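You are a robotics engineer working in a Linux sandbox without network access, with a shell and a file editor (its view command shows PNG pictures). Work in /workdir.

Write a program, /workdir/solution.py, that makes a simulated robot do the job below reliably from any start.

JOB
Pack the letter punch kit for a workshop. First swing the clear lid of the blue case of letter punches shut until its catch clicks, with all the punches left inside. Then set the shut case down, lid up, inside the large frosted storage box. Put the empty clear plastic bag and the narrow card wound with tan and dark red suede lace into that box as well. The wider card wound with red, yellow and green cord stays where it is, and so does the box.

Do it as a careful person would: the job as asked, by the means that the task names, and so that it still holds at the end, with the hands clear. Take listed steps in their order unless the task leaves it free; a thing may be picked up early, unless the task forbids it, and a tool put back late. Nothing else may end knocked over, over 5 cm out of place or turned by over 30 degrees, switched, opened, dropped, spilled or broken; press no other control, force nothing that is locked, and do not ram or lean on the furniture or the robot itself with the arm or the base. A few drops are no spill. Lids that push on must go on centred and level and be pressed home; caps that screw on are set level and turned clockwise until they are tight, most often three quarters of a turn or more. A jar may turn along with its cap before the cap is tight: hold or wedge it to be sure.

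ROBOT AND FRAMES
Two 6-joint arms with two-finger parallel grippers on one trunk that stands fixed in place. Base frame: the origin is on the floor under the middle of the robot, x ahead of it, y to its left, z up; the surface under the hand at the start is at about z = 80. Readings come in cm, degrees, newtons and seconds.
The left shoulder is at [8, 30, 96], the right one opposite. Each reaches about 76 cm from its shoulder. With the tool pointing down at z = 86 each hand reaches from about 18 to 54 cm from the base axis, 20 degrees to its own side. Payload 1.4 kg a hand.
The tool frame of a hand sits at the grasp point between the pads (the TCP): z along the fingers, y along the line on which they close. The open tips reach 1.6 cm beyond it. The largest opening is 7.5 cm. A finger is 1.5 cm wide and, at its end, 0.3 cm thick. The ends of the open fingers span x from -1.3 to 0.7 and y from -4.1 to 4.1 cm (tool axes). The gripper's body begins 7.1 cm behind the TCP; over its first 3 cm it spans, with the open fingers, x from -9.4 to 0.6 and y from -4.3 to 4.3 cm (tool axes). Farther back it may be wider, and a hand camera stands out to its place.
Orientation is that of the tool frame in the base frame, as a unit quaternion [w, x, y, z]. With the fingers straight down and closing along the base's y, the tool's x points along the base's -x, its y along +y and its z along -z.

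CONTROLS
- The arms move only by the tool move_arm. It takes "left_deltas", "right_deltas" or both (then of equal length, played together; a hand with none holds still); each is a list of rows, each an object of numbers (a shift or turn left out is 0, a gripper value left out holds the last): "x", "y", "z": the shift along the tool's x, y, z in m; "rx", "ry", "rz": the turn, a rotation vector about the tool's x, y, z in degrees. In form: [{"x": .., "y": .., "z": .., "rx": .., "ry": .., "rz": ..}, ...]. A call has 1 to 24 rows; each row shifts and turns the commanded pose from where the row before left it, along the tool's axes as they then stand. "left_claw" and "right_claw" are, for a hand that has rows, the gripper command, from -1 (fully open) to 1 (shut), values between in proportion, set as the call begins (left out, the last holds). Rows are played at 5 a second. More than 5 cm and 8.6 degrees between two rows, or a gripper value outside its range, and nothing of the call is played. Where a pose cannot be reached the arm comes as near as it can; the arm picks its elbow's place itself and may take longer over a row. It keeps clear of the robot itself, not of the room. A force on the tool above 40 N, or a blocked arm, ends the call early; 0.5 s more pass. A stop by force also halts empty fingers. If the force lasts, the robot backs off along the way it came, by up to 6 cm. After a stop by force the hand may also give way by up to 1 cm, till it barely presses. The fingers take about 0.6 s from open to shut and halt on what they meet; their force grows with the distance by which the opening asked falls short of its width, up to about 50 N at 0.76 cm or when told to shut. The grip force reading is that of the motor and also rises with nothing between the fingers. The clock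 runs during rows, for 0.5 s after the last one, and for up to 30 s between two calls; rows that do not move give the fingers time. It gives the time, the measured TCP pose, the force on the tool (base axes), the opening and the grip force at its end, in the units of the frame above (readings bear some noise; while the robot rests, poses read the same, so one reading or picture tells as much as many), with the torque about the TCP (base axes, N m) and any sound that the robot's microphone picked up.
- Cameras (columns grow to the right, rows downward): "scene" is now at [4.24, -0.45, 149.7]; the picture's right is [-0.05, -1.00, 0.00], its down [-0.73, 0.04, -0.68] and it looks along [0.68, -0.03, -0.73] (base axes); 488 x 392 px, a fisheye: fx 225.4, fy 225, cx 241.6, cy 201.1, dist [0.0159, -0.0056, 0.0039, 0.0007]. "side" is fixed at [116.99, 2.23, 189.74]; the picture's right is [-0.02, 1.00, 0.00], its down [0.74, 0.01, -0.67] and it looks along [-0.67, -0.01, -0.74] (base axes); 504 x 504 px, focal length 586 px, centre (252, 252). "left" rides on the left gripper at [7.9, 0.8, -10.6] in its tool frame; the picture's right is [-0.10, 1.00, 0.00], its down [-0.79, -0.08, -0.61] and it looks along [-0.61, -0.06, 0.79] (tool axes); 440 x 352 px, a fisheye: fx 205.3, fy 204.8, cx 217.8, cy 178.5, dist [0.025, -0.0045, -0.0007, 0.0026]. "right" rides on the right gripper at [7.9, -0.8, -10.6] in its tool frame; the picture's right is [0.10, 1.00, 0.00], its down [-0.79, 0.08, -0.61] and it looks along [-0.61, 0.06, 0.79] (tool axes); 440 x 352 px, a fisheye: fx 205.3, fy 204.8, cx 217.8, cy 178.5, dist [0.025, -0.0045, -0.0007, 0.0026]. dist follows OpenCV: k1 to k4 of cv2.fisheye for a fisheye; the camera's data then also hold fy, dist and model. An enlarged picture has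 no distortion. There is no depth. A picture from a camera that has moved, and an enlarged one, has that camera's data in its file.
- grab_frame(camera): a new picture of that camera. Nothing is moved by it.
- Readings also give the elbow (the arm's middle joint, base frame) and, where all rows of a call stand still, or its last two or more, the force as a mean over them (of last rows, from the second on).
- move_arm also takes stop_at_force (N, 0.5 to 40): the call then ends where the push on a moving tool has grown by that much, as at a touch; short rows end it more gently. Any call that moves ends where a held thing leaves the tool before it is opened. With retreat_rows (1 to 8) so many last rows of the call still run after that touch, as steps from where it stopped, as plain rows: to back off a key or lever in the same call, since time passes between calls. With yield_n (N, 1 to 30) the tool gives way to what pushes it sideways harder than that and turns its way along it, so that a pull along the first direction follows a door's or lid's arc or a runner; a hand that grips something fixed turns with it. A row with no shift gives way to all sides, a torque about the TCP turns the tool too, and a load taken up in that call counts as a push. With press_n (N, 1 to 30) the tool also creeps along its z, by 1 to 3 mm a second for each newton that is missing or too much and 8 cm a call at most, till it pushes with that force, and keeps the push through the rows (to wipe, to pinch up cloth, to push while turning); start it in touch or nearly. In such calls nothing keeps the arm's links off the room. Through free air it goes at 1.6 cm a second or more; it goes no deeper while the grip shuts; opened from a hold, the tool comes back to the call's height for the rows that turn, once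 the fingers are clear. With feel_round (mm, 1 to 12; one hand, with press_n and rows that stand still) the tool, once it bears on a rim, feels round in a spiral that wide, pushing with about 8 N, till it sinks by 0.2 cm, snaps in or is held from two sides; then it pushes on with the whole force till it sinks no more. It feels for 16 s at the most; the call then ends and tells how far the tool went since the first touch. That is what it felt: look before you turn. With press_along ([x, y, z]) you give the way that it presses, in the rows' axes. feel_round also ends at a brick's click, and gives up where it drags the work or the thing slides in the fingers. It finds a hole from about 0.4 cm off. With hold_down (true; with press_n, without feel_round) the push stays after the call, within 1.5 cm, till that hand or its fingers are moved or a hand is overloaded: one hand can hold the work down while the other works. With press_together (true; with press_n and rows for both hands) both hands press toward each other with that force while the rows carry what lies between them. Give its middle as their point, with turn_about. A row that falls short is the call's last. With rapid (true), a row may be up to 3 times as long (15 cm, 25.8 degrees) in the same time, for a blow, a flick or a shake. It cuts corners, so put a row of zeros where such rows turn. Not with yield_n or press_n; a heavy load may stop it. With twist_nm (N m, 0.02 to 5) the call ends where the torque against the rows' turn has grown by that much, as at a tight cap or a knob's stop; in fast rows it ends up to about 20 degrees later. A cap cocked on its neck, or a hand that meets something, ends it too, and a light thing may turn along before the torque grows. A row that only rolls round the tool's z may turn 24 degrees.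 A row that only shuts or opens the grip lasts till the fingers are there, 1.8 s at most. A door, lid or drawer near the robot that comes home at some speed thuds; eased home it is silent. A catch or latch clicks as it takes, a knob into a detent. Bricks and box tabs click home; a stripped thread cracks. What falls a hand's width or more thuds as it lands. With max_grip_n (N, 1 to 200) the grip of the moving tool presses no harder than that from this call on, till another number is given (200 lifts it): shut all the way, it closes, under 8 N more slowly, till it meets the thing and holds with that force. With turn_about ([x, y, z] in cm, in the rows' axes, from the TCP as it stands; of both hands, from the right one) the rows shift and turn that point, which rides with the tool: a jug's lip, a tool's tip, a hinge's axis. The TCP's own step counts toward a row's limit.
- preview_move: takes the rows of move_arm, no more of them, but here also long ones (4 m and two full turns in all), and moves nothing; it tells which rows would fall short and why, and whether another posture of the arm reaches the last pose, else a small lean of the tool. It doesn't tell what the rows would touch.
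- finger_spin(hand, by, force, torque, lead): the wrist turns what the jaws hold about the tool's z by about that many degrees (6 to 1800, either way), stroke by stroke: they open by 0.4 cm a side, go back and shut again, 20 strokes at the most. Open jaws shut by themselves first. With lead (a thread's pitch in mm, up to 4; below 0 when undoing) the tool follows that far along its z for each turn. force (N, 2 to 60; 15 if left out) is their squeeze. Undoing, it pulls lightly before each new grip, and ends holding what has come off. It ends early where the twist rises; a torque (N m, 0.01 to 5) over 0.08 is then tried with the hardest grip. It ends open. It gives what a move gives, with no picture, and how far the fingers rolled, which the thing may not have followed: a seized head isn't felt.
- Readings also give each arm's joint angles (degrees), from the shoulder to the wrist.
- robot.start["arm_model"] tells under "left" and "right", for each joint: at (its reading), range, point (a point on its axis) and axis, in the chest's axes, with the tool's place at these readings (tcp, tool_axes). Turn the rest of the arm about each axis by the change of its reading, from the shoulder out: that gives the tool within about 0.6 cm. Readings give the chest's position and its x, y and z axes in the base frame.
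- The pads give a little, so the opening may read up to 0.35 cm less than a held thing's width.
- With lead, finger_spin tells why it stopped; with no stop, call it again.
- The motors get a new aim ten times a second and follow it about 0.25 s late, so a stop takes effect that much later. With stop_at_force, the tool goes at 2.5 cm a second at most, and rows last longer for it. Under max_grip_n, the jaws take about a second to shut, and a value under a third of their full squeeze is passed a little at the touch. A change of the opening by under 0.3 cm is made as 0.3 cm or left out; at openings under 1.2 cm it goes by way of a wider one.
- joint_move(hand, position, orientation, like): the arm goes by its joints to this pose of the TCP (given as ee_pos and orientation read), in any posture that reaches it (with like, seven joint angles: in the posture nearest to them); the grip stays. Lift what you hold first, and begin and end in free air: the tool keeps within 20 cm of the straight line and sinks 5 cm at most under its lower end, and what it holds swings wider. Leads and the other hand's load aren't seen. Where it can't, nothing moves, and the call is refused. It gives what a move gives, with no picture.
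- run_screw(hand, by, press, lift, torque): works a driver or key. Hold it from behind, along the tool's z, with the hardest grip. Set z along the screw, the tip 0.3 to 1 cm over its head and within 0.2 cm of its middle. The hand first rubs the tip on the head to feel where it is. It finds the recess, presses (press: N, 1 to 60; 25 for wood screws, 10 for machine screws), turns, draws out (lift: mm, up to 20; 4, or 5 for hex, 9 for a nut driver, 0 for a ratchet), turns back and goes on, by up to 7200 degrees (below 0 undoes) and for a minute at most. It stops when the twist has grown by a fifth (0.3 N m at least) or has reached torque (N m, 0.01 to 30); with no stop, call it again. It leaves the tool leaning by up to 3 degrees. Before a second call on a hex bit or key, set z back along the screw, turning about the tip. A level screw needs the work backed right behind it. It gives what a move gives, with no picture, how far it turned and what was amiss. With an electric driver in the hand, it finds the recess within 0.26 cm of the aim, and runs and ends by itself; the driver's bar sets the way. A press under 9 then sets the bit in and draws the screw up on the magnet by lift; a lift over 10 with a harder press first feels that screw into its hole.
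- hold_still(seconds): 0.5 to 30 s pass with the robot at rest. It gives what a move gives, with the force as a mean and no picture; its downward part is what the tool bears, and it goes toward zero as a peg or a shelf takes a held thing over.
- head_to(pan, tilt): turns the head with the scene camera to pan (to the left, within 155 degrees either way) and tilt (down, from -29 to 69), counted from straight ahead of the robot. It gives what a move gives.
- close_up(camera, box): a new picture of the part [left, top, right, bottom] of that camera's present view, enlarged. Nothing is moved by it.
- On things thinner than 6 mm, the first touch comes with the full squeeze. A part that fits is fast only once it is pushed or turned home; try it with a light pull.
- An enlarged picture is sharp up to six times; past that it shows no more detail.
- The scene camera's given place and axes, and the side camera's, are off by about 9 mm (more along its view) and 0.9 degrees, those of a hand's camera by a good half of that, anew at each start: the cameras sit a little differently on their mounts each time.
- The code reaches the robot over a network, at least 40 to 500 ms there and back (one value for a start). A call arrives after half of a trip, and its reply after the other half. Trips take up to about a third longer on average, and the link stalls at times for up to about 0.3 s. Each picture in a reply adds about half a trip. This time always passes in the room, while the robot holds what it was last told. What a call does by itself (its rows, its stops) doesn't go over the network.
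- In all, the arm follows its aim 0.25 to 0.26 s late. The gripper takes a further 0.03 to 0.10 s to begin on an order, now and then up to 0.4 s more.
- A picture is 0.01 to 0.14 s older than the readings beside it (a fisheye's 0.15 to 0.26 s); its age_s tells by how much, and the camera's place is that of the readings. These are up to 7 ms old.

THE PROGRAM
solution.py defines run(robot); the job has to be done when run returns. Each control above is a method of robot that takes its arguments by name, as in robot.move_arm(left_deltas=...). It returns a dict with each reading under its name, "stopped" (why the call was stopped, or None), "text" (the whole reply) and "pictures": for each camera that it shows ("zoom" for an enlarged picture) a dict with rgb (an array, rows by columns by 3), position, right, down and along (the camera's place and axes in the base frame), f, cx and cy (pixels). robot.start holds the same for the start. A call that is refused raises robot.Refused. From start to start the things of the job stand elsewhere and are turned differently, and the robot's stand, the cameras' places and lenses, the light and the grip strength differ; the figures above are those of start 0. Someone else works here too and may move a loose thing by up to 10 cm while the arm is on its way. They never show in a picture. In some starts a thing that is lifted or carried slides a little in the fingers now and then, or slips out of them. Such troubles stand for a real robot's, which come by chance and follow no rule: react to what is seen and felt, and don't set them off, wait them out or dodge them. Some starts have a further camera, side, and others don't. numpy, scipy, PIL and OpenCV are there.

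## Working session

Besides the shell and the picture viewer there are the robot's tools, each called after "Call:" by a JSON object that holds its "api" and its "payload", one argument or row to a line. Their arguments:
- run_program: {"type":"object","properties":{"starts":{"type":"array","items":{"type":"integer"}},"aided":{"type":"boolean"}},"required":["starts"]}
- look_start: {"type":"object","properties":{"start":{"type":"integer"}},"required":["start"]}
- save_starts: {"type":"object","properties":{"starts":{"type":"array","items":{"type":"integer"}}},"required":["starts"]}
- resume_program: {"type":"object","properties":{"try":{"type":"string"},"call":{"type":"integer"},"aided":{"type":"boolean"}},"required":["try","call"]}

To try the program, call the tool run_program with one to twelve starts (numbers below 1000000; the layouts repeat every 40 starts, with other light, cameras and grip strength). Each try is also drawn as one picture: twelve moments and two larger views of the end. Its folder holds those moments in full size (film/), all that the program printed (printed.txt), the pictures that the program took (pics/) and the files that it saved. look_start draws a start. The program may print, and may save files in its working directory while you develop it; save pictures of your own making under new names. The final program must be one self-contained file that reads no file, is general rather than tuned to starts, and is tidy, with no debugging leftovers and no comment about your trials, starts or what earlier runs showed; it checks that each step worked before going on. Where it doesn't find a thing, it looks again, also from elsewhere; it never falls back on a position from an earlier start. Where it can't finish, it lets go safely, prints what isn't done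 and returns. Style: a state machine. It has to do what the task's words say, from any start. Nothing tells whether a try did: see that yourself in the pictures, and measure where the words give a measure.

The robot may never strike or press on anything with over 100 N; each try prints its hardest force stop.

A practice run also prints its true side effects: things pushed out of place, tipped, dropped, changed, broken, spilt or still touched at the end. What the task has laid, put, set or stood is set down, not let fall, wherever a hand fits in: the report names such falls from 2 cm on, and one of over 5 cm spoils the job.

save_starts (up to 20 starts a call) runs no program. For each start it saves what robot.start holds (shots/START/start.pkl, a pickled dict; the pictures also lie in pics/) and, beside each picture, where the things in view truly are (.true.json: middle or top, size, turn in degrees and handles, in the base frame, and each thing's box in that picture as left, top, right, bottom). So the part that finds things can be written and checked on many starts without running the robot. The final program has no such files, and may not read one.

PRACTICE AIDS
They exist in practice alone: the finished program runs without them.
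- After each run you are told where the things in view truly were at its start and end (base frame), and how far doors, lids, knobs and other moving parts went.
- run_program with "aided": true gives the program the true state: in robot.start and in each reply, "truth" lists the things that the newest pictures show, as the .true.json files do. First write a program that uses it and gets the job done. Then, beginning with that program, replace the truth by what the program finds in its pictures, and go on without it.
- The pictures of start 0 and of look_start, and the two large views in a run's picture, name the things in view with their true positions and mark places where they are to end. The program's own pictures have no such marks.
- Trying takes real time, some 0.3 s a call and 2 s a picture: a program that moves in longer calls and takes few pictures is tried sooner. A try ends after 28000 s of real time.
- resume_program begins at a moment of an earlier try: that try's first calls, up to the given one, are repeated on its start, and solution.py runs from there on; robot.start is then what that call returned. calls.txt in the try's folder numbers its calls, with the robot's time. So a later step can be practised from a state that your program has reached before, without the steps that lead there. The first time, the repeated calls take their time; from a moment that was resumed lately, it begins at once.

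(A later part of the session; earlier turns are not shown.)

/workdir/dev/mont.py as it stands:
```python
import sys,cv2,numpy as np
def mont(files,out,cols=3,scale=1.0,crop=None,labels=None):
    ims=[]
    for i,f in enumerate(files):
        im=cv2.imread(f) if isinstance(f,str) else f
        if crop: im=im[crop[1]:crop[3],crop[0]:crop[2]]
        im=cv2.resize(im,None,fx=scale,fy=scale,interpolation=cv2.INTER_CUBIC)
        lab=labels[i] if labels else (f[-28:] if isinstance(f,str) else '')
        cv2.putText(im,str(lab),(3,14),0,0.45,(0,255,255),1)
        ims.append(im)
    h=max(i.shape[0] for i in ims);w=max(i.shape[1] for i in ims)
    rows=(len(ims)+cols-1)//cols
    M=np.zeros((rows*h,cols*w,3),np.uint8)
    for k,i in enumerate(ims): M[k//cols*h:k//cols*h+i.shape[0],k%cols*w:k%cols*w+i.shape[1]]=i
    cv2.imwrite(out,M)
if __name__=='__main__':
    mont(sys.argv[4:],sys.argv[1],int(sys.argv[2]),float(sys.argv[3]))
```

```bash
cd /workdir/dev; cat src/e_plan.py src/f_eyes.py
```

```text
# ---------------------------------------------------------------- planning

# The box: its origin lies under its middle and y runs along its length. Half sizes are (across, along).
BOX_RIM_Z = 10.5
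BOX_FLOOR_Z = 0.3
BOX_INNER_FLOOR = np.array([7.6, 15.2])
BOX_INNER_RIM = np.array([8.2, 15.9])
BOX_OUTER_RIM = np.array([8.65, 16.4])

HAND_CAMERA = np.array([8.7, 0.0, -11.8])

# The way of the shut fingertips from behind the open lid to above its front, as (x, z) in the case's frame.
LID_WAY = ((12.0, 4.6), (5.5, 8.6), (2.0, 8.6), (-1.2, 7.3))


@dataclass(frozen=True)
class Kind:
    """How a thing is handled. Its origin lies under its middle and y runs along its length."""
    name: str
    half: tuple        # half width and half length
    height: float
    grip_z: float      # height of the grasp point over its underside
    grip_y: tuple      # grasp places along its length, the best first
    rolls: tuple       # sideways leans that the grasp may have
    looks: tuple       # heights of the fingertips over its top at which the aim is corrected
    widths: tuple      # openings that show it to be in the fingers
    force: float
    release: float     # opening that lets it go
    drop_z: float      # height of the grasp point over the support when it is let go
    carry_z: float     # height of the grasp point in transit
    sag: float         # how far its weight pulls the hand down

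    def grasps(self):
        """Tool poses in the thing's frame, each with a cost."""
        return [(Pose(np.array([0.0, y, self.grip_z]), rot([0, roll, 0]) @ tool_axes(yaw, tilt)),
                 0.1 * abs(y - self.grip_y[0]) + 0.006 * abs(tilt - 15) + 0.08 * abs(roll))
                for y in self.grip_y for yaw in (90, -90) for tilt in range(-5, 45, 5) for roll in self.rolls]


CASE = Kind("case", half=(3.7, 8.5), height=LID_TOP, grip_z=3.3, grip_y=(0.0, -0.8, 0.8), rolls=(0,),
            looks=(4.2, 2.7, 1.6, 0.8, 0.65, 0.5), widths=(6.6, 7.4), force=200, release=7.5, drop_z=3.3,
            carry_z=98.5, sag=2.0)
BAG = Kind("bag", half=(6.0, 6.0), height=4.0, grip_z=2.0, grip_y=(0.0,), rolls=(0, -7, 7),
           looks=(5.0,), widths=(0.05, 1.5), force=200, release=4.0, drop_z=3.6, carry_z=100.0, sag=0.0)
CARD = Kind("card", half=(3.2, 5.6), height=2.4, grip_z=1.9, grip_y=(-1.0, 0.0, -2.0), rolls=(0, -7, 7),
            looks=(4.2, 1.6), widths=(5.2, 6.8), force=12, release=7.2, drop_z=1.9, carry_z=97.5, sag=0.0)
KINDS = (CASE, BAG, CARD)


def hand_outline(opening):
    """Points on the outside of the fingers, body and camera, in the tool frame."""
    inner = opening / 2
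    one_side = polyline([(0.8, inner + 0.3, 1.6), (0.5, inner + 2.7, -5.3), (0.5, inner + 2.7, -6.4),
                         (-9.9, inner + 2.5, -6.4), (-9.9, inner + 2.5, -5.2), (-5.5, inner + 2.0, -3.8),
                         (-0.4, inner + 0.3, 1.6)], 1.6)
    one_side = np.vstack([one_side, [(-9.4, 4.3, -10.0), (0.6, 4.3, -10.0)]])
    camera = HAND_CAMERA + np.vstack([np.eye(3), -np.eye(3)]) * [1.8, 2.2, 1.8]
    return np.vstack([one_side, one_side * [1, -1, 1], camera, polyline([(-1, 0, -11.4), (7, 0, -11.2)], 2.0),
                      polyline([(-9.4, 0, -7), (-9.4, 0, -13), (-7.3, 0, -20)], 3.0)])


@dataclass
class Bench:
    """What a survey showed: the box, the pose of each kind of thing, and where the top is bare."""
    box: Pose = None
    things: dict = field(default_factory=dict)
    lid_down: bool = False
    is_bare: object = None

    def in_box(self, pose):
        return outside(self.box.inverse()(pose.p), BOX_INNER_FLOOR) < 0

    def clearance(self, points, inside, without):
        """Least distance of each set of points from the box and from the case."""
        local = self.box.inverse()(points)
        if inside:
            share = np.clip(local[..., 2:] / BOX_RIM_Z, 0, 1)
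            wall = -outside(local, BOX_INNER_FLOOR + share * (BOX_INNER_RIM - BOX_INNER_FLOOR))
        else:
            wall = outside(local, BOX_OUTER_RIM)
        gap = np.maximum(wall, local[..., 2] - BOX_RIM_Z)
        if without is not CASE:
            local = self.things[CASE].inverse()(points)
            gap = np.minimum(gap, np.maximum(outside(local, CASE.half), local[..., 2] - CASE.height))
        return gap.min(-1)


@dataclass
class Transfer:
    """One pick and place. Source and target are in the survey's terms, the rest in those of the arm's readings."""
    kind: Kind
    hand: Hand
    grasp: Pose         # the tool's pose in the thing's frame
    source: Pose
    target: Pose
    into_box: bool
    seen: Pose = None   # the thing as the hand's camera shows it
    shift: Pose = None  # from the survey's terms to the arm's, near the target
    attempts: int = 0
    putting_back: bool = False

    def release_pose(self):
        """Where the tool is when it lets go."""
        target = self.target if self.shift is None else self.shift @ self.target
        return (target @ self.grasp).moved((self.kind.drop_z - self.kind.grip_z) * UP)


class Planner:
    """Chooses hand, grasp and place. A score is about the least clearance in cm; reach counts alike."""

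    BEST = 2.0
    GOOD = 0.6
    USABLE = 0.1

    def __init__(self, hands):
        self.hands = hands

    def lid_sweep(self, case, lid_down):
        """The hand and the poses that swing the lid down (or only lead to pressing it, if it is down)."""
        tips = case([(x, 3.0, z) for x, z in LID_WAY[-1 if lid_down else 0:]])
        options = []
        for hand in self.hands:
            bearing = azimuth(tips[0] - hand.arm.base)
            for roll in (0, -45, 45, -90, 90):
                for lean in range(15, 60, 5):
                    R = hand.arm.leaned(Pose(tips[0], tool_axes(bearing + roll)), lean).R
                    way = tips - R @ FINGERTIP
                    room = hand.arm.margin(np.vstack([way, way[-1] - 4 * UP]), np.array([R] * (len(way) + 1))).min()
                    camera = (R @ HAND_CAMERA)[2] - 6.0
                    score = min(room / 6, camera, 1.5) - 0.02 * lean - 0.004 * abs(roll) - 0.004 * abs(bearing)
                    options.append((score, hand, [Pose(p, R) for p in way]))
        return max(options, key=lambda option: option[0])[1:]

    @staticmethod
    def box_view(hand, box, release):
        """A pose turned like the one in which the hand lets go, from which its camera sees the box from end to end."""
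        forward = box.R[:, 1] * np.sign(box.R[:, 1] @ np.cross(release.R[:, 1], UP))
        across = np.cross(forward, UP)
        shifts = grid((0, -9), (18, 9), 3.0, 0.0).reshape(-1, 3)[:, :2]
        options = []
        for tilt in range(0, 45, 5):
            R = tool_axes(azimuth(forward), tilt)
            for z in (TRAVEL_Z + 1, TRAVEL_Z + 4, TRAVEL_Z + 7):
                camera = R @ HAND_CAMERA + (z - TABLE_Z) * UP
                behind = BOX_INNER_FLOOR[1] + camera[2] * np.tan(np.radians(tilt - 3)) + camera @ forward
                places = box.p - behind * forward + (z - TABLE_Z) * UP + shifts @ [forward, across]
                scores = (np.minimum(hand.arm.margin(places, np.array([R] * len(places))), 5.0)
                          - np.abs(shifts) @ [0.1, 0.04] - 0.02 * abs(tilt - 12) - 0.02 * z)
                options.append((scores.max(), Pose(places[scores.argmax()], R)))
        return max(options, key=lambda option: option[0])[1]

    @staticmethod
    def reach(hand, kind, p, R, straight):
        arm = hand.arm
        low = np.minimum(arm.margin(p, R), arm.margin(p + straight * UP, R))
        top = p * [1, 1, 0] + (kind.carry_z + kind.sag) * UP
        out = (p - arm.base) * [1, 1, 0]
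        axis = np.cross(out / np.linalg.norm(out, axis=-1, keepdims=True), UP)
        high = np.max([arm.margin(top, rot(lean * axis) @ R) for lean in (0, 12, 24)], axis=0)
        return np.minimum(low, high + 3) / 6

    def scores(self, bench, kind, hand, places, picking, inside, grasps=None):
        """Score of each grasp (columns) with the thing at each of the places (rows)."""
        grasps, costs = zip(*(grasps or kind.grasps()))
        lift = 0.0 if picking else kind.drop_z - kind.grip_z
        p = np.vstack([place([grasp.p for grasp in grasps]) for place in places]) + lift * UP
        R = np.vstack([place.R @ np.array([grasp.R for grasp in grasps]) for place in places])
        straight = kind.height - kind.grip_z + 3.0 if picking else 3.0 + kind.sag
        score = np.minimum(self.reach(hand, kind, p, R, straight), self.BEST)
        some = score > -0.25
        points = hand_outline(7.5 if picking else kind.release) @ R[some].transpose(0, 2, 1) + p[some, None]
        score[some] = np.minimum(score[some], bench.clearance(points, inside, kind))
        return score.reshape(len(places), -1) - costs

    def box_places(self, bench, kind):
        """Places in the box, each with the highest score it may get: the case at one end, the rest beside it."""
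        box = bench.box
        if kind is CASE:
            along = BOX_INNER_FLOOR[1] - CASE.half[1] - 0.4
            return [(box @ Pose.flat(0, end * along, BOX_FLOOR_Z, yaw + skew), 0.8 if skew else self.BEST)
                    for end in (1, -1) for yaw in (0, 180) for skew in (0, -6, 6)]
        case = bench.things[CASE]
        middle = box.inverse()(case.p)[1]
        end = -np.sign(middle) or 1.0
        near, far = end * middle + CASE.half[1], BOX_INNER_FLOOR[1] + 0.2
        places = [(case @ Pose.flat(0, 0, CASE.height, yaw), 0.3) for yaw in (0, 180)]
        if far - near > (8.0 if kind is BAG else 2 * CARD.half[1]):
            shifts, skew = ((0.0, -1.0), 15) if kind is BAG else ((0.0,), 5)
            places += [(box @ Pose.flat(0, end * ((near + far) / 2 + shift), BOX_FLOOR_Z, yaw + turn),
                        1.0 if shift or turn else self.BEST)
                       for shift in shifts for yaw in (0, 180) for turn in (0, -skew, skew)]
        return places

    def box_scores(self, bench, kind, hand):
        places, ceilings = zip(*self.box_places(bench, kind))
        return places, np.minimum(self.scores(bench, kind, hand, places, False, True), np.array(ceilings)[:, None])

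    def room_left(self, bench, case_place):
        """How well the card could be put in after the case has gone to this place."""
        later = Bench(bench.box, {CASE: case_place})
        return max(self.box_scores(later, CARD, hand)[1].max() for hand in self.hands)

    @staticmethod
    def table_places(bench, kind):
        """Free places on the table where a thing may be passed on or gripped anew."""
        outline = polyline(np.array([(1, 1), (1, -1), (-1, -1), (-1, 1), (1, 1), (-1, -1)]) * kind.half, 2.0)
        outline = np.c_[outline, np.zeros(len(outline))]
        obstacles = [(bench.box.inverse(), BOX_OUTER_RIM + 2.5)] + [
            (pose.inverse(), np.add(other.half, 1.5)) for other, pose in bench.things.items() if other is not kind]
        places = []
        for x, y, _ in grid((28, -21), (52, 21), 3.0, TABLE_Z).reshape(-1, 3):
            for yaw in range(0, 360 if kind is CARD else 180, 15):
                place = Pose.flat(x, y, TABLE_Z, yaw)
                points = place(outline)
                if all(outside(frame(points), half).min() > 0 for frame, half in obstacles) \
                        and bench.is_bare(points).all():
                    places.append(place)
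        return places

    def plan(self, bench, kind, caution=0.0):
        """The next transfer of the thing: into the box if one hand can do that well, else to a better place."""
        source = bench.things[kind]
        sources = [source.moved(0, yaw * UP) for yaw in (range(0, 180, 15) if kind is BAG else (0,))]
        picks, puts, options = {}, {}, []
        for hand in self.hands:
            picks[hand] = self.scores(bench, kind, hand, sources, True, False)
            places, put = self.box_scores(bench, kind, hand)
            if kind is CASE:
                put = np.minimum(put, [[self.room_left(bench, place) + 0.3] for place in places])
            puts[hand] = put.max(0)
            options.append(self.best(kind, hand, sources, picks[hand], places, put, True))
        direct = max(score for score, _ in options)
        places = self.table_places(bench, kind) if direct < self.GOOD + caution else []
        if places:
            onward = np.max([np.minimum(self.scores(bench, kind, hand, places, True, False) - 0.6, puts[hand]).max(1)
                             for hand in self.hands], axis=0)
            remote = 0.02 * np.array([max(np.linalg.norm((place.p - hand.arm.base)[:2]) for hand in self.hands) - 40
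                                      for place in places]).clip(0)
            for hand in self.hands:
                put = np.minimum(self.scores(bench, kind, hand, places, False, False), onward[:, None] - 0.15)
                options.append(self.best(kind, hand, sources, picks[hand], places, put - remote[:, None], False))
            options = options[:2] + [option for option in options[2:] if option[0] > direct + 0.15]
        score, transfer = max(options, key=lambda option: option[0])
        note("plan", kind.name, direct, score)
        return transfer if score > self.USABLE else None

    @staticmethod
    def best(kind, hand, sources, pick, places, put, into_box):
        first, second = pick.max(0), put.max(0)
        both = np.minimum(first, second)
        choice = np.argmax(both + 0.1 * (first + second))
        return both[choice], Transfer(kind, hand, kind.grasps()[choice][0], sources[pick[:, choice].argmax()],
                                      places[put[:, choice].argmax()], into_box)

    def regripped(self, bench, transfer, grasp):
        """The grasp to go by, given the one that is seen: as much of its turn as the hand can follow."""
        options = [(Pose(grasp.p, transfer.grasp.toward(grasp, share).R), 0.0) for share in (1.0, 0.7, 0.4, 0.0)]
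        scores, = self.scores(bench, transfer.kind, transfer.hand, [transfer.target], False, transfer.into_box,
                              options)
        return options[np.minimum(scores, 0.5).argmax()][0]


# ---------------------------------------------------------------- looking

class Camera:
    def __init__(self, link, name):
        self.link, self.name = link, name
        self.lens = None

    def placed(self, picture):
        return picture

    def take(self, box=None):
        return self.link.picture(self.name, box)

    def whole(self):
        self.lens = self.take()
        return self.placed(self.lens)

    def zoom(self, pose, half, height):
        """An enlarged picture of a block that stands at pose."""
        block = [(x, y, z) for x in (-half[0], half[0]) for y in (-half[1], half[1]) for z in (0, height)]
        pixels = self.placed(self.lens).project(pose(block))
        size = np.array(self.lens.rgb.shape[1::-1])
        low = np.clip(pixels.min(0), 0, size - 24)
        high = np.clip(pixels.max(0), low + 24, size)
        return self.placed(self.take([int(value) for value in (*low, *high)]))


class HandCamera(Camera):
    def __init__(self, hand):
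        super().__init__(hand.link, hand.side)
        self.hand = hand
        self.mount = None

    def placed(self, picture):
        return picture if self.mount is None else replace(picture, camera=self.hand.pose @ self.mount)

    def take(self, box=None):
        self.hand.settle()
        return super().take(box)

    def calibrate(self):
        """Find how the camera truly sits on the hand, from the outline of the open fingers."""
        nominal = self.whole().camera
        self.mount = self.hand.pose.inverse() @ nominal
        picture = self.zoom(self.hand.pose @ Pose(np.array([-1.0, 0.0, -2.0])), (1.5, 5.6), 4.5)
        fingers, _ = fit_edges(replace(picture, camera=self.mount), Pose(np.zeros(3)), FINGER_EDGES, warmth,
                               (0.9, 0.5, 0.25, 0.15), (0.4, 0.4, 0.4, 0.6, 0.6, 0.6))
        self.mount = fingers.inverse() @ self.mount


def levelled(pose, pivot):
    """A pose seen from a hand, turned about the grasp point so that the hand's own lean drops out."""
    axis = np.cross(pose.R[:, 2], UP)
    turn = rot(pose.slope * axis / max(np.linalg.norm(axis), 1e-9))
    return Pose(pivot + turn @ (pose.p - pivot), turn @ pose.R)


def seated(pose, picture, floor):
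    """A pose slid along the line of sight till it stands on the floor."""
    ray = pose.p + 4 * UP - picture.camera.p
    return pose.moved(ray * (floor - pose.p[2]) / ray[2])


def match(look, picture, guess, reach, turn=180):
    """The score and pose of the best likeness within reach of a guess, and turned from it by no more than turn."""
    yaws = guess.yaw + np.arange(-turn, turn + 1, 8)
    return look.refine(picture, look.search(picture, guess.p - reach, guess.p + reach, guess.p[2], yaws)[0])


def match_box(picture, guess, reach, turn, tilts=False):
    leans = (-4, 0, 4) if tilts else (0,)
    turns = [rot([x, y, z]) @ guess.R for x in leans for y in leans for z in np.arange(-turn, turn + 1, 2.5)]
    rough, fine = (BoxOutline(picture, guess.p, width) for width in (0.7, 0.45))
    starts = BoxOutline(picture, guess.p, 0.8).search(guess.p - reach, guess.p + reach, turns, 3)
    return max((fine.refine(rough.refine(start, tilts)[1], tilts) for start in starts), key=lambda fit: fit[0])


class Eyes:
    def __init__(self, link, hands):
        self.scene = Camera(link, "scene")
        self.on = {hand: HandCamera(hand) for hand in hands}
        self.without_bag = None  # a picture of the box before the bag went in

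    def survey(self, camera, bench, last_box, expected):
        """Add to the bench what it lacks and the camera shows; expected holds places in the box to look at first."""
        view = camera.whole()
        bench.box = bench.box or self.box(camera, view, last_box)
        if bench.box is None:
            return
        for kind, find in ((CASE, self.case), (CARD, self.card), (BAG, self.bag)):
            if kind not in bench.things:
                pose = find(camera, view, bench, [bench.box @ expected[kind]] if kind in expected else [])
                if pose is not None:
                    bench.things[kind] = pose
        bench.is_bare = bench.is_bare or bare_top(view, bench.things)

    @staticmethod
    def box(camera, view, last):
        def guesses():
            if last is not None:
                yield last
            outline = BoxOutline(view, np.array([42.0, 0.0, 85.0]), 1.2)
            yield from outline.search(BENCH_LOW, BENCH_HIGH, [rot(yaw * UP) for yaw in range(-90, 90, 5)], 3)

        fits = []
        for guess in guesses():
            picture = camera.zoom(guess, BOX_OUTER_RIM + 3, BOX_RIM_Z)
            score, pose = match_box(picture, guess, 4.5, 7.5, isinstance(camera, HandCamera))
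            note("box", score, pose)
            fits.append((score, Pose.flat(*seated(pose, picture, TABLE_Z).p, pose.yaw)))
            if score > 0.72:
                break
        score, pose = max(fits, key=lambda fit: fit[0])
        return pose if score > 0.58 else None

    @staticmethod
    def case(camera, view, bench, guesses):
        """The pose of the case; the bench is told whether its lid is down."""
        rough = [look.refine(view, look.search(view, BENCH_LOW, BENCH_HIGH, TABLE_Z)[0])
                 for look in (OPEN_CASE, SHUT_CASE)]
        for guess in guesses + [pose for _, pose in sorted(rough, key=lambda fit: -fit[0])]:
            picture = camera.zoom(guess, (11, 11), 9)
            open_score, open_pose = match(OPEN_CASE, picture, guess, 4)
            shut_score, shut_pose = match(SHUT_CASE, picture, guess, 4)
            agreement, _ = label_pose(picture, shut_pose)
            note("case", open_score, open_pose, shut_score, shut_pose, agreement)
            bench.lid_down = shut_score > max(open_score, 0.6) and agreement > 0.35
            if bench.lid_down or (open_score > 0.6 and not bench.in_box(open_pose)):
                return shut_pose if bench.lid_down else open_pose
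        return None

    @staticmethod
    def card(camera, view, bench, guesses):
        for guess in guesses + LACE_CARD.search(view, BENCH_LOW, BENCH_HIGH, TABLE_Z, count=3):
            score, pose = match(LACE_CARD, camera.zoom(guess, (9, 9), 2), guess, 3)
            note("card", score, pose)
            if score > (0.45 if any(guess is place for place in guesses) else 0.57):
                return pose
        return None

    def bag(self, camera, view, bench, _):
        def free(points):
            clear = outside(bench.box.inverse()(points), BOX_OUTER_RIM) > 0
            for kind, pose in bench.things.items():
                clear &= outside(pose.inverse()(points), kind.half) > 0
            return clear

        score, pose = find_bag(view, BENCH_LOW, BENCH_HIGH, TABLE_Z, free)
        note("bag", score, pose)
        if self.without_bag is not None and camera is self.scene:
            change, place = find_new_film(self.without_bag, view, bench.box)
            note("film", change, place)
            if change > 0.06 and score < 0.72:
                return place
        return pose if score > 0.64 else None

    def from_hand(self, hand, kind, guess, look, near):
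        """Where the hand's camera shows a thing, or None if it is not about where the guess has it.

        near says that the guess comes from the look before; otherwise the thing is sought well around it.
        """
        camera = self.on[hand]
        if kind is BAG:
            score, pose = find_bag(camera.whole(), guess.p - 8, guess.p + 8, guess.p[2])
            note("hand bag", score, pose)
            return Pose(pose.p, guess.R) if score > 0.35 and np.linalg.norm(pose.p - guess.p) < 5 else None
        if not near:
            score, pose = match(look, camera.whole(), guess, 11, 24)
            note("hand wide", score, pose)
            if np.linalg.norm(pose.p - guess.p) > 5:
                return None
            guess = pose
        picture = camera.zoom(guess, np.add(kind.half, 2.5), kind.height)
        if not (near and look is SHUT_CASE):
            score, guess = match(look, picture, guess, 3, 16)
            note("hand " + kind.name, score, guess)
            if score < 0.45:
                return None
        if look is not SHUT_CASE:
            return guess
        agreement, pose = label_pose(picture, guess)
        note("hand label", agreement, pose)
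        return pose if agreement > 0.45 else None

    def box_from_hand(self, hand, guess):
        score, pose = match_box(self.on[hand].whole(), guess, 4.5, 7.5, True)
        pose = levelled(pose, hand.pose.p)
        note("hand box", score, pose)
        return pose if score > 0.5 and np.linalg.norm(pose.p - guess.p) < 5.5 else None

    def box_moved(self, box):
        """Whether the scene camera shows the box clearly better somewhere else than where it stood."""
        picture = self.scene.zoom(box, BOX_OUTER_RIM + 10, BOX_RIM_Z)
        here, _ = match_box(picture, box, 0.8, 2.5)
        there, pose = match_box(picture, box, 11.0, 15)
        note("box moved", here, there, pose)
        return there > max(here + 0.2, 0.55) and np.linalg.norm(pose.p[:2] - box.p[:2]) > 3.0

    def case_in_hand(self, hand, grasp):
        """The tool's pose in the frame of the case that it holds, as the hand's camera shows it."""
        hand.settle()
        guess = hand.pose @ grasp.inverse()
        picture = self.on[hand].zoom(guess.moved(LID_TOP * guess.R[:, 2]), np.subtract(CASE.half, (0, 1.5)), 0)
        agreement, pose = label_pose(picture, guess)
        note("held", agreement, guess.inverse() @ pose)
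        return pose.inverse() @ hand.pose if agreement > 0.45 else grasp
```

```bash
cd /workdir/dev; cat src/g_job.py; cat dbg.py
```

```text
# ---------------------------------------------------------------- the job

class State(Enum):
    PREPARE = auto()
    SURVEY = auto()
    SEARCH = auto()
    DECIDE = auto()
    SHUT_LID = auto()
    PLAN = auto()
    SIGHT_BOX = auto()
    APPROACH = auto()
    ALIGN = auto()
    GRASP = auto()
    CARRY = auto()
    SET_DOWN = auto()
    RELEASE = auto()
    RECOVER = auto()
    GIVE_UP = auto()
    DONE = auto()


SURVEY_HEAD = dict(pan=0, tilt=60)
OTHER_HEADS = (dict(pan=30, tilt=55), dict(pan=-30, tilt=55), dict(pan=0, tilt=48))
MOST_TRIES = 7
MOST_REFUSALS = 5

# Sideways offsets for the attempts to get the open fingers down on both sides of a thing.
ENTRY_OFFSETS = (0.0, -0.12, 0.12, -0.24, 0.24, 0.0)
ENTRY_TOLERANCE = 0.1


class Job:
    """A state machine: each state is a method that does one step, checks it and names the next state."""

    def __init__(self, robot):
        self.link = Link(robot)
        self.hands = [Hand(self.link, "left"), Hand(self.link, "right")]
        self.eyes = Eyes(self.link, self.hands)
        self.planner = Planner(self.hands)
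        self.bench = Bench()
        self.last_box = None
        self.latched = False
        self.released = {}  # where each thing was let go, in the box's frame
        self.packed = {}    # where each thing was then seen, in the box's frame
        self.tries = Counter()
        self.transfer = None

    def run(self):
        state = State.PREPARE
        while state is not State.DONE:
            try:
                state = self.step(state)
            except self.link.robot.Refused as refusal:
                print("The robot refused a call:", refusal)
                self.tries["call"] += 1
                if state is State.GIVE_UP:
                    break
                state = State.RECOVER if self.tries["call"] < MOST_REFUSALS else State.GIVE_UP
        self.report()

    def step(self, state):
        return getattr(self, state.name.lower())()

    def report(self):
        missing = ["the lid is not latched"] * (not self.latched)
        missing += [f"the {kind.name} was not seen in the box" for kind in KINDS if kind not in self.packed]
        print("Not done: " + "; ".join(missing) if missing else "The kit is packed.")

    def out_of_tries(self, step):
        self.tries[step] += 1
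        return self.tries[step] > MOST_TRIES

    def holding(self):
        if self.transfer is None:
            return False
        low, high = self.transfer.kind.widths
        return self.transfer.hand.shut and low < self.transfer.hand.width < high

    def unseen(self):
        return [kind for kind in KINDS if kind not in self.bench.things and kind not in self.packed]

    def prepare(self):
        for hand in self.hands:
            hand.grip(7.5)
            hand.park()
            self.eyes.on[hand].calibrate()
        self.link.call("head_to", **SURVEY_HEAD)
        return State.SURVEY

    def survey(self):
        for hand in self.hands:
            hand.park()
        self.last_box, self.bench = self.bench.box or self.last_box, Bench()
        self.eyes.survey(self.eyes.scene, self.bench, self.last_box, self.released)
        return State.SEARCH if self.bench.box is None or self.unseen() else State.DECIDE

    def other_views(self):
        for head in OTHER_HEADS:
            self.link.call("head_to", **head)
            yield self.eyes.scene
        for hand in self.hands:
            hand.grip(7.5)
            for bearing in (-35 * hand.sign, 20 * hand.sign):
                hand.travel(Pose(hand.tucked(bearing).p + 8 * UP, tool_axes(bearing, 15)))
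                yield self.eyes.on[hand]
            hand.park()

    def search(self):
        """Look for what the survey missed, with the head turned and from the hands."""
        for camera in self.other_views():
            self.eyes.survey(camera, self.bench, self.last_box, self.released)
            if self.bench.box is not None and not self.unseen():
                break
        self.link.call("head_to", **SURVEY_HEAD)
        for hand in self.hands:
            hand.park()
        return State.GIVE_UP if self.bench.box is None else State.DECIDE

    def decide(self):
        """Note what has been seen in the box, and choose the next step of the job."""
        bench = self.bench
        if CASE in bench.things and not bench.lid_down:
            self.latched = False
        for kind in KINDS:
            if kind not in bench.things and kind in self.packed:
                bench.things[kind] = bench.box @ self.packed[kind]
            elif kind in bench.things and bench.in_box(bench.things[kind]):
                self.packed[kind] = bench.box.inverse() @ bench.things[kind]
            else:
                self.packed.pop(kind, None)
        if self.latched and len(self.packed) == len(KINDS):
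            return State.DONE
        if not self.latched:
            return State.SHUT_LID if CASE in bench.things and CASE not in self.packed else State.GIVE_UP
        return State.PLAN

    def shut_lid(self):
        """Draw the lid forward with the shut fingertips and press its front down till the catch clicks."""
        if self.out_of_tries("lid"):
            return State.GIVE_UP
        case, lid_down = self.bench.things[CASE], self.bench.lid_down
        hand, way = self.planner.lid_sweep(case, lid_down)
        hand.grip(7.5)
        hand.travel(hand.column(Pose(case([2.0, 0.0, 12.0]), way[0].R), TRAVEL_Z)[-1])
        seen = self.eyes.from_hand(hand, CASE, case, SHUT_CASE if lid_down else OPEN_CASE, False)
        if seen is None:
            return State.SURVEY
        way = [Pose((levelled(seen, hand.pose.p) @ case.inverse())(pose.p), pose.R) for pose in way]
        hand.grip(0.0)
        column = hand.column(way[0], TRAVEL_Z)
        clicks = self.link.clicks
        if hand.follow(hand.swing(hand.aim, column[-1]) + column[::-1] + way[:1], speed=2.5) \
                and hand.follow(way, speed=1.2):
            for depth in (2.4, 1.0, 1.0, 1.0):
                if not hand.follow([hand.aim.moved(-depth * UP)], speed=0.5, still=1) or self.link.clicks > clicks:
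                    break
        self.latched = self.link.clicks > clicks
        return State.SURVEY

    def plan(self):
        kind = next(kind for kind in KINDS if kind not in self.packed)
        if kind not in self.bench.things or self.out_of_tries(kind):
            return State.GIVE_UP
        self.transfer = self.planner.plan(self.bench, kind, caution=0.3 * max(self.tries[kind] - 2, 0))
        if self.transfer is None:
            return State.GIVE_UP
        if kind is BAG:
            self.eyes.without_bag = self.eyes.scene.whole()
        self.transfer.hand.grip(7.5)
        return State.SIGHT_BOX if self.transfer.into_box else State.APPROACH

    def sight_box(self):
        """Look at the box with the hand that will go into it, to have the target in that arm's own terms."""
        transfer, hand = self.transfer, self.transfer.hand
        hand.travel(self.planner.box_view(hand, self.bench.box, transfer.release_pose()))
        box = self.eyes.box_from_hand(hand, self.bench.box)
        if box is not None:
            transfer.shift = box @ self.bench.box.inverse()
        return State.APPROACH

    def entry_pose(self, clearance):
        """The tool's pose with the fingertips so far above the place where they are to pass the thing's top."""
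        transfer = self.transfer
        tips = np.r_[transfer.grasp(FINGERTIP)[:2], transfer.kind.height] + ENTRY_OFFSETS[transfer.attempts] * X
        R = transfer.seen.R @ transfer.grasp.R
        return Pose(transfer.seen(tips) + clearance * UP - R @ FINGERTIP, R)

    def look_at_thing(self, near):
        transfer = self.transfer
        look = SHUT_CASE if transfer.kind is CASE else LACE_CARD
        seen = self.eyes.from_hand(transfer.hand, transfer.kind, transfer.seen, look, near)
        if seen is not None and not (near and transfer.kind is BAG):
            transfer.seen = seen
        return seen is not None

    def approach(self):
        transfer, hand = self.transfer, self.transfer.hand
        transfer.seen = transfer.source
        hand.travel(hand.column(self.entry_pose(transfer.kind.looks[0]), TRAVEL_Z)[-1])
        if not self.look_at_thing(False):
            return State.SURVEY
        if transfer.shift is None:
            transfer.shift = Pose(levelled(transfer.seen, hand.pose.p).p - transfer.source.p)
        hover = self.entry_pose(transfer.kind.looks[0])
        arrived = hand.follow(hand.column(hover, TRAVEL_Z)[::-1] + [hover], speed=2.5, still=1)
        return State.ALIGN if arrived else State.SURVEY

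    def align(self):
        """Come down step by step, steering the fingertips by a look at each step."""
        transfer, hand, looks = self.transfer, self.transfer.hand, self.transfer.kind.looks
        for step, clearance in enumerate(looks):
            if not self.look_at_thing(True):
                return State.SURVEY
            goal = self.entry_pose(looks[min(step + 1, len(looks) - 1)])
            miss = goal(FINGERTIP) - hand.pose(FINGERTIP)
            note("align", clearance, miss @ goal.R[:, 1], miss, rotvec(goal.R @ hand.pose.R.T))
            if step == len(looks) - 1 or (clearance < 1.0 and abs(miss @ goal.R[:, 1]) < ENTRY_TOLERANCE):
                break
            if not (hand.nudge(goal) if step == 0 else hand.creep(miss)):
                return State.SURVEY
        return State.GRASP

    def grasp(self):
        transfer, kind, hand = self.transfer, self.transfer.kind, self.transfer.hand
        depth = kind.height - transfer.grasp(FINGERTIP)[2]
        goal = self.entry_pose(-depth)(FINGERTIP) - hand.pose.R @ FINGERTIP
        if hand.lower(goal) > (1.0 if kind is CARD else 1.6):
            transfer.attempts += 1
            if transfer.attempts == len(ENTRY_OFFSETS):
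                return State.RECOVER
            hand.creep((self.entry_pose(kind.looks[0]).p[2] - hand.aim.p[2] + 0.5) * UP)
            return State.ALIGN
        hand.grip(0.0, kind.force)
        if not self.holding():
            return State.RECOVER
        grasp = transfer.seen.inverse() @ hand.pose
        transfer.grasp = Pose(np.r_[0.0, grasp.p[1:]], transfer.grasp.R)
        note("grasped", grasp.p)
        return State.CARRY

    def check_grasp(self):
        """Allow for the case having slid or turned in the fingers."""
        transfer = self.transfer
        if transfer.kind is CASE:
            seen = self.eyes.case_in_hand(transfer.hand, transfer.grasp)
            transfer.grasp = self.planner.regripped(self.bench, transfer, seen)

    def carry(self):
        transfer, kind, hand = self.transfer, self.transfer.kind, self.transfer.hand
        height = kind.carry_z + kind.sag
        if not (hand.rise(height, speed=2.0) and hand.rise(kind.carry_z - hand.lag) and self.holding()):
            return State.RECOVER
        column = hand.column(transfer.release_pose().moved((3.0 + kind.sag) * UP), max(height, hand.aim.p[2]))
        if not hand.follow(hand.swing(hand.aim, column[-1]), speed=3.0, still=1) or not self.holding():
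            return State.RECOVER
        if transfer.into_box and self.eyes.box_moved(self.bench.box):
            return State.RECOVER
        self.check_grasp()
        return State.SET_DOWN

    def set_down(self):
        """Go down clear of the box's end wall, close up to it, and sink till the thing stands."""
        transfer, kind, hand = self.transfer, self.transfer.kind, self.transfer.hand
        goal = transfer.release_pose()
        inward = np.zeros(3)
        if kind is CASE and transfer.into_box:
            inward = (self.bench.box.p - transfer.target.p) * [1, 1, 0]
            inward *= 2.0 / np.linalg.norm(inward)
        start = goal.moved(inward + (3.5 + kind.sag) * UP)
        if not (hand.follow(hand.column(start, hand.aim.p[2])[::-1] + [start], speed=1.5, still=1)
                and hand.nudge(goal.moved(inward + 2.5 * UP)) and self.holding()):
            return State.RECOVER
        self.check_grasp()
        goal = transfer.release_pose()
        if not (hand.nudge(goal.moved(1.6 * UP), 0.6) and hand.nudge(goal.moved(1.2 * UP), 0.6)):
            return State.RECOVER
        if kind is BAG:
            hand.lower(goal.p)
        else:
            hand.touch_down(goal.p[2] - 2.0)
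        note("set down", hand.pose.p - goal.p)
        return State.RELEASE

    def release(self):
        transfer, kind, hand = self.transfer, self.transfer.kind, self.transfer.hand
        if hand.lag > 0.5:
            hand.creep((hand.lag - 0.3) * UP)
        hand.grip(kind.release)
        if transfer.into_box:
            self.released[kind] = self.bench.box.inverse() @ transfer.target
        hand.follow([hand.aim.moved((kind.height - kind.grip_z + FINGERTIP[2] + 1.8) * UP)], speed=1.0)
        return State.SURVEY

    def recover(self):
        """Put a held thing back where it came from, or failing that straight down; then start afresh."""
        transfer = self.transfer
        if self.holding():
            transfer.into_box = False
            if not transfer.putting_back:
                transfer.putting_back, transfer.target, transfer.shift = True, transfer.seen, None
                return State.CARRY
            transfer.hand.touch_down(TABLE_Z + transfer.kind.grip_z)
            return State.RELEASE
        for hand in self.hands:
            if hand.shut:
                hand.grip(7.5 if transfer is None or hand is not transfer.hand else transfer.kind.release)
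        return State.SURVEY

    def give_up(self):
        if self.holding():
            self.transfer.hand.touch_down(TABLE_Z + self.transfer.kind.grip_z)
            self.release()
        for hand in self.hands:
            hand.park()
        return State.DONE


def run(robot):
    Job(robot).run()


import pickle as _pk, os as _os
_LOG=[]
def log(*a):
    with open('log.txt','a') as f: print(*a,file=f)
_call=Link.call
def _logged(self,control,**kw):
    r=_call(self,control,**kw)
    self.n=getattr(self,'n',0)+1
    if r.get('truth'): self.truth=r['truth']
    if r.get('pictures'):
        tag=getattr(self,'tag','')
        _pk.dump({'pic':list(r['pictures'].values())[0],'cam':kw['camera'],'read':{k:v for k,v in self.readings.items() if k not in('pictures','text','truth','arm_model')},'truth':r.get('truth')},open(f'p{self.n:03d}_{kw["camera"]}{tag}.pkl','wb'))
    if control=='move_arm': self.last=(kw,r)
    return r
Link.call=_logged
_hinit=Hand.__init__
def _hi(self,link,side):
    _hinit(self,link,side); link.hands={**getattr(link,'hands',{}),side:self}
Hand.__init__=_hi
def truth(link,name):
    for t in getattr(link,'truth',link.robot.start.get('truth')):
        if t['name']==name and 'centre' in t: return t
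_step=Job.step
def _ls(self,state):
    t=self.transfer
    log('==',state.name,*((t.kind.name,t.hand.side,'src',t.source.p.round(1),round(t.source.yaw),'tgt',t.target.p.round(1),round(t.target.yaw),'box' if t.into_box else 'table','tilt',round(np.degrees(np.arcsin(-t.grasp.R[2,0])))) if state is State.APPROACH else ()))
    return _step(self,state)
Job.step=_ls

def _fmt(v):
    if isinstance(v,Pose): return f"<{v.p[0]:.2f} {v.p[1]:.2f} {v.p[2]:.2f} y{v.yaw:.1f}"+(f" t{rotvec(rot(-v.yaw*UP)@v.R)[:2].round(1)}>" if v.slope>0.01 else ">")
    if isinstance(v,np.ndarray): return str(v.round(2))
    if isinstance(v,float): return f"{v:.2f}"
    return str(v)
def note(*a): log('   >',*map(_fmt,a))
_seen={}
_SHORT={'punch case lid':'LID','letter punch case':'CASE','clear cord bag':'BAG','frosted storage box':'BOX','suede lace card':'CARD'}
_logged0=Link.call
def _logged2(self,control,**kw):
    r=_logged0(self,control,**kw)
    if r.get('pictures'):
        ch=[]
        for t in r.get('truth') or []:
            if t['name'] in _SHORT and 'top' not in t and 'centre' in t:
                v=(t['centre'],t.get('yaw'),t.get('tilt'),t.get('now'),t.get('top_z'))
                if _seen.get(t['name'])!=v: _seen[t['name']]=v;ch.append(f"{_SHORT[t['name']]} {[x for x in v if x is not None]}")
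        log(f"[{self.n}] pic {kw['camera']} {kw.get('box','')}",*(['TRUTH']+ch if ch else []))
    return r
Link.call=_logged2

_play0=Hand._play
def _play1(self,poses,still,**o):
    ok=_play0(self,poses,still,**o)
    kw,r=self.link.last;h=self.side
    ex=[l for l in r['text'].split('\n') if not l.startswith(('left_','right_','chest','head','clock','left joints','right joints','truth'))]
    log(f"[{self.link.n}] t={r['clock']} {h} rows={len(kw[h+'_deltas'])} p={r[h+'_ee_pos']} lag={(self.pose.p-self.aim.p).round(2)} {rotvec(self.pose.R@self.aim.R.T).round(1)} F={r[h+'_ft_force']} w={r[h+'_width']} g={r[h+'_finger_force']}",r['stopped'] or '',ex or '')
    return ok
Hand._play=_play1
```

```bash
cd /workdir; ls; ls dev; cat dev/load.py dev/t_plan.py dev/lg.sh
```

```text
__pycache__
dev
pics
runs
shots
solution.py
start0
view
aid.py
build.sh
cal1.py
cal2.py
core.py
dbg.py
e1.py
e2.py
e3.py
e4.py
e5.py
e6.py
e7.py
lg.sh
load.py
mk.sh
mont.py
moved.py
pm.py
reach.py
src
src_v1
summ.py
t_bagin.py
t_bare.py
t_box.py
t_box0.py
t_box2.py
t_box3.py
t_box4.py
t_box5.py
t_c1.py
t_c2.py
t_c3.py
t_c4.py
t_c5.py
t_c6.py
t_c7.py
t_card.py
t_card0.py
t_fing.py
t_grasp.py
t_hb0.py
t_hb1.py
t_hb2.py
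t_hb3.py
t_hb4.py
t_hbag.py
t_held.py
t_kin.py
t_lab2.py
t_label.py
t_plan.py
t_plan2.py
t_stale.py
t_top.py
t_v.py
view
import pickle,glob,json,os,time
_D=os.path.dirname(os.path.abspath(__file__))
for _f in sorted(glob.glob(_D+'/src/*.py')): exec(compile(open(_f).read(),_f,'exec'))
def truths(s):
    T={}
    for f in glob.glob(f'{_D}/../shots/{s%40}/pics/*.true.json'):
        for t in json.load(open(f))['things']:
            if t['name']!='letter punch' and 'top' not in t: T[t['name']]=t
    return T
def bench_from(T):
    c=T['letter punch case'];b=T['frosted storage box'];k=T['suede lace card'];g=T['clear cord bag']
    case=Pose.flat(*c['centre'][:2],c['foot_top_z'][0],c['yaw']+90); case=case@Pose.flat(0.2,0,0,0)
    return Bench(Pose.flat(*b['centre'][:2],80,wrap(b['yaw']+90,180)),{CASE:case,BAG:Pose.flat(*g['centre'][:2],80,0),CARD:Pose.flat(*k['centre'][:2],k['foot_top_z'][0],k['yaw'])},T['punch case lid']['now'])
class FakeRobot:
    def __init__(s,n): s.start=pickle.load(open(f'{_D}/../shots/{n}/start.pkl','rb'))
def P(f):
    d=pickle.load(open(f,'rb')); p=Picture.read(d['pic']); p.d=d; p.name=f.split('runs/')[-1][:-4]
    p.T={t['name']:t for t in d['truth'] or [] if t['name']!='letter punch' and 'top' not in t}
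    if d['cam'] in('left','right'):
        r=d['read'];w,x,y,z=r[d['cam']+'_orientation'];p.tool=Pose(np.array(r[d['cam']+'_ee_pos']),Rotation.from_quat([x,y,z,w]).as_matrix())
    return p
def G(pat): return sorted(glob.glob(_D+'/../runs/'+pat))
def draw(p,pts,col=(0,255,0),im=None,s=1):
    if im is None: im=cv2.resize(np.clip(p.rgb,0,255).astype(np.uint8)[:,:,::-1],None,fx=s,fy=s,interpolation=cv2.INTER_CUBIC)
    for u in p.project(np.reshape(pts,(-1,3))):
        if np.isfinite(u).all(): cv2.circle(im,tuple(int(v) for v in ((u+.5)*s-.5)*16),8,col,-1,cv2.LINE_AA,4)
    return im
from mont import mont
def calib(d):
    out={}
    for f in glob.glob(d+'/p00[68]_*cal.pkl'):
        p=P(f);p.camera=p.tool.inverse()@p.camera
        out[p.d['cam']]=fit_edges(p,Pose(np.zeros(3)),FINGER_EDGES,warmth,(0.9,0.5,0.25,0.15),(0.4,0.4,0.4,0.6,0.6,0.6))[0]
    return out
def fixcam(p,C):
    p.camera=p.tool@C[p.d['cam']].inverse()@p.tool.inverse()@p.camera
def mounts(d):
    out={}
    for side,n in (('left',0),('right',0)):
        p=P(sorted(glob.glob(f'{d}/p*_{side}*.pkl'))[1]);m=p.tool.inverse()@p.camera;p.camera=m
        C,a=fit_edges(p,Pose(np.zeros(3)),FINGER_EDGES,warmth,(0.9,0.5,0.25,0.15),(0.4,0.4,0.4,0.6,0.6,0.6))
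        out[side]=C.inverse()@m;out[side+'C']=(C,a)
    return out
MNT={}
def H(f):
    d=os.path.dirname(f)
    if d not in MNT: MNT[d]=mounts(d)
    p=P(f);p.camera=p.tool@MNT[d][p.d['cam']];return p
def tcase(T):
    c=T['letter punch case'];return Pose.flat(*c['centre'][:2],c['centre'][2]-1.4,c['yaw']+90)@Pose.flat(0.2,0,0,0)
NOTES=[]
def note(*a): NOTES.append(a)
from load import *
import sys
rng=np.random.default_rng(int(sys.argv[1]))
def noisy(p,a,b): return p.moved(np.r_[rng.normal(0,a,2),0],rng.normal(0,b)*UP)
for s in map(int,sys.argv[2:]) if sys.argv[2:] else [i for i in range(40) if i!=26]:
    k=Link(FakeRobot(s));H=[Hand(k,'left'),Hand(k,'right')];B=bench_from(truths(s));cx=B.things[CASE].p[0]
    B.box=noisy(B.box,0.8,0.7);B.things={k:noisy(v,0.8,0.7) for k,v in B.things.items()}
    B.is_bare=lambda P:np.abs(P[...,0]-cx)<12.5
    pl=Planner(H);o=[];t0=time.time()
    for kind in KINDS:
        for i in range(4):
            t=pl.plan(B,kind);sc=NOTES[-1][-1]
            if t is None: o.append(f'{kind.name}:NONE {sc:.1f}');break
            tilt=np.degrees(np.arcsin(-(t.grasp.R[2,0])))
            loc=B.box.inverse()(t.target.p)
            v=''
            if t.into_box:
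                w=pl.box_view(t.hand,B.box,t.release_pose());near=min(abs(np.degrees(np.arctan2(-q[0],q[2]))+3) if 0 else np.degrees(np.arctan2(-q[0],q[2])) for q in w.inverse()(B.box([(0,15.2,0),(0,-15.2,0)]))-HAND_CAMERA)
                v=f'v{near:.0f}/{t.hand.arm.margin(w.p,w.R):.0f}'
            o.append(f"{kind.name[:3]}:{t.hand.side[0].upper()}{tilt:.0f}"+(f">{'+' if loc[1]>0 else '-'}{'TOP' if loc[2]>2 else ''}" if t.into_box else f"~({t.target.p[0]:.0f},{t.target.p[1]:.0f},{t.target.yaw:.0f})")+f" {sc:.1f} {v}")
            B.things[kind]=noisy(t.target,0.4 if t.into_box else 1.0,1 if t.into_box else 3)
            if t.into_box: break
    print(s,'| '.join(o),f'{time.time()-t0:.0f}s',flush=True)
#!/bin/bash
# short log view: lg.sh RUNDIR FROM TO  (call numbers);  with 4th arg: notes only
sed -E 's/ dq=\[[^]]*\]//; s/ rows=[0-9]+//; s/  +/ /g; s/t=[0-9.]+ //; s/ g=[0-9.]+//; s/\[ /[/g; s/ \]/]/g' "$1/log.txt" | awk -v a=${2:-0} -v b=${3:-9999} '{ if (match($0,/^\[[0-9]+\]/)) n=substr($0,2,RLENGTH-2)+0; if (n>=a && n<=b) print }' | if [ -n "$4" ]; then grep -vE '^\[[0-9]+\] (left|right) .*w=[0-9.]+ *$' | grep -vE '^\[[0-9]+\] pic [a-z]+ (\[[0-9, ]+\])? *$' | sed -E 's/pic [a-z]+ (\[[0-9, ]+\])? ?//' | grep -vE '^== (DECIDE|PLAN)'; else sed -E 's/ F=\[[^]]*\]//' | grep -vE '^\[[0-9]+\] pic [a-z]+ (\[[0-9, ]+\])? *$'; fi | cut -c1-${W:-170}
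```

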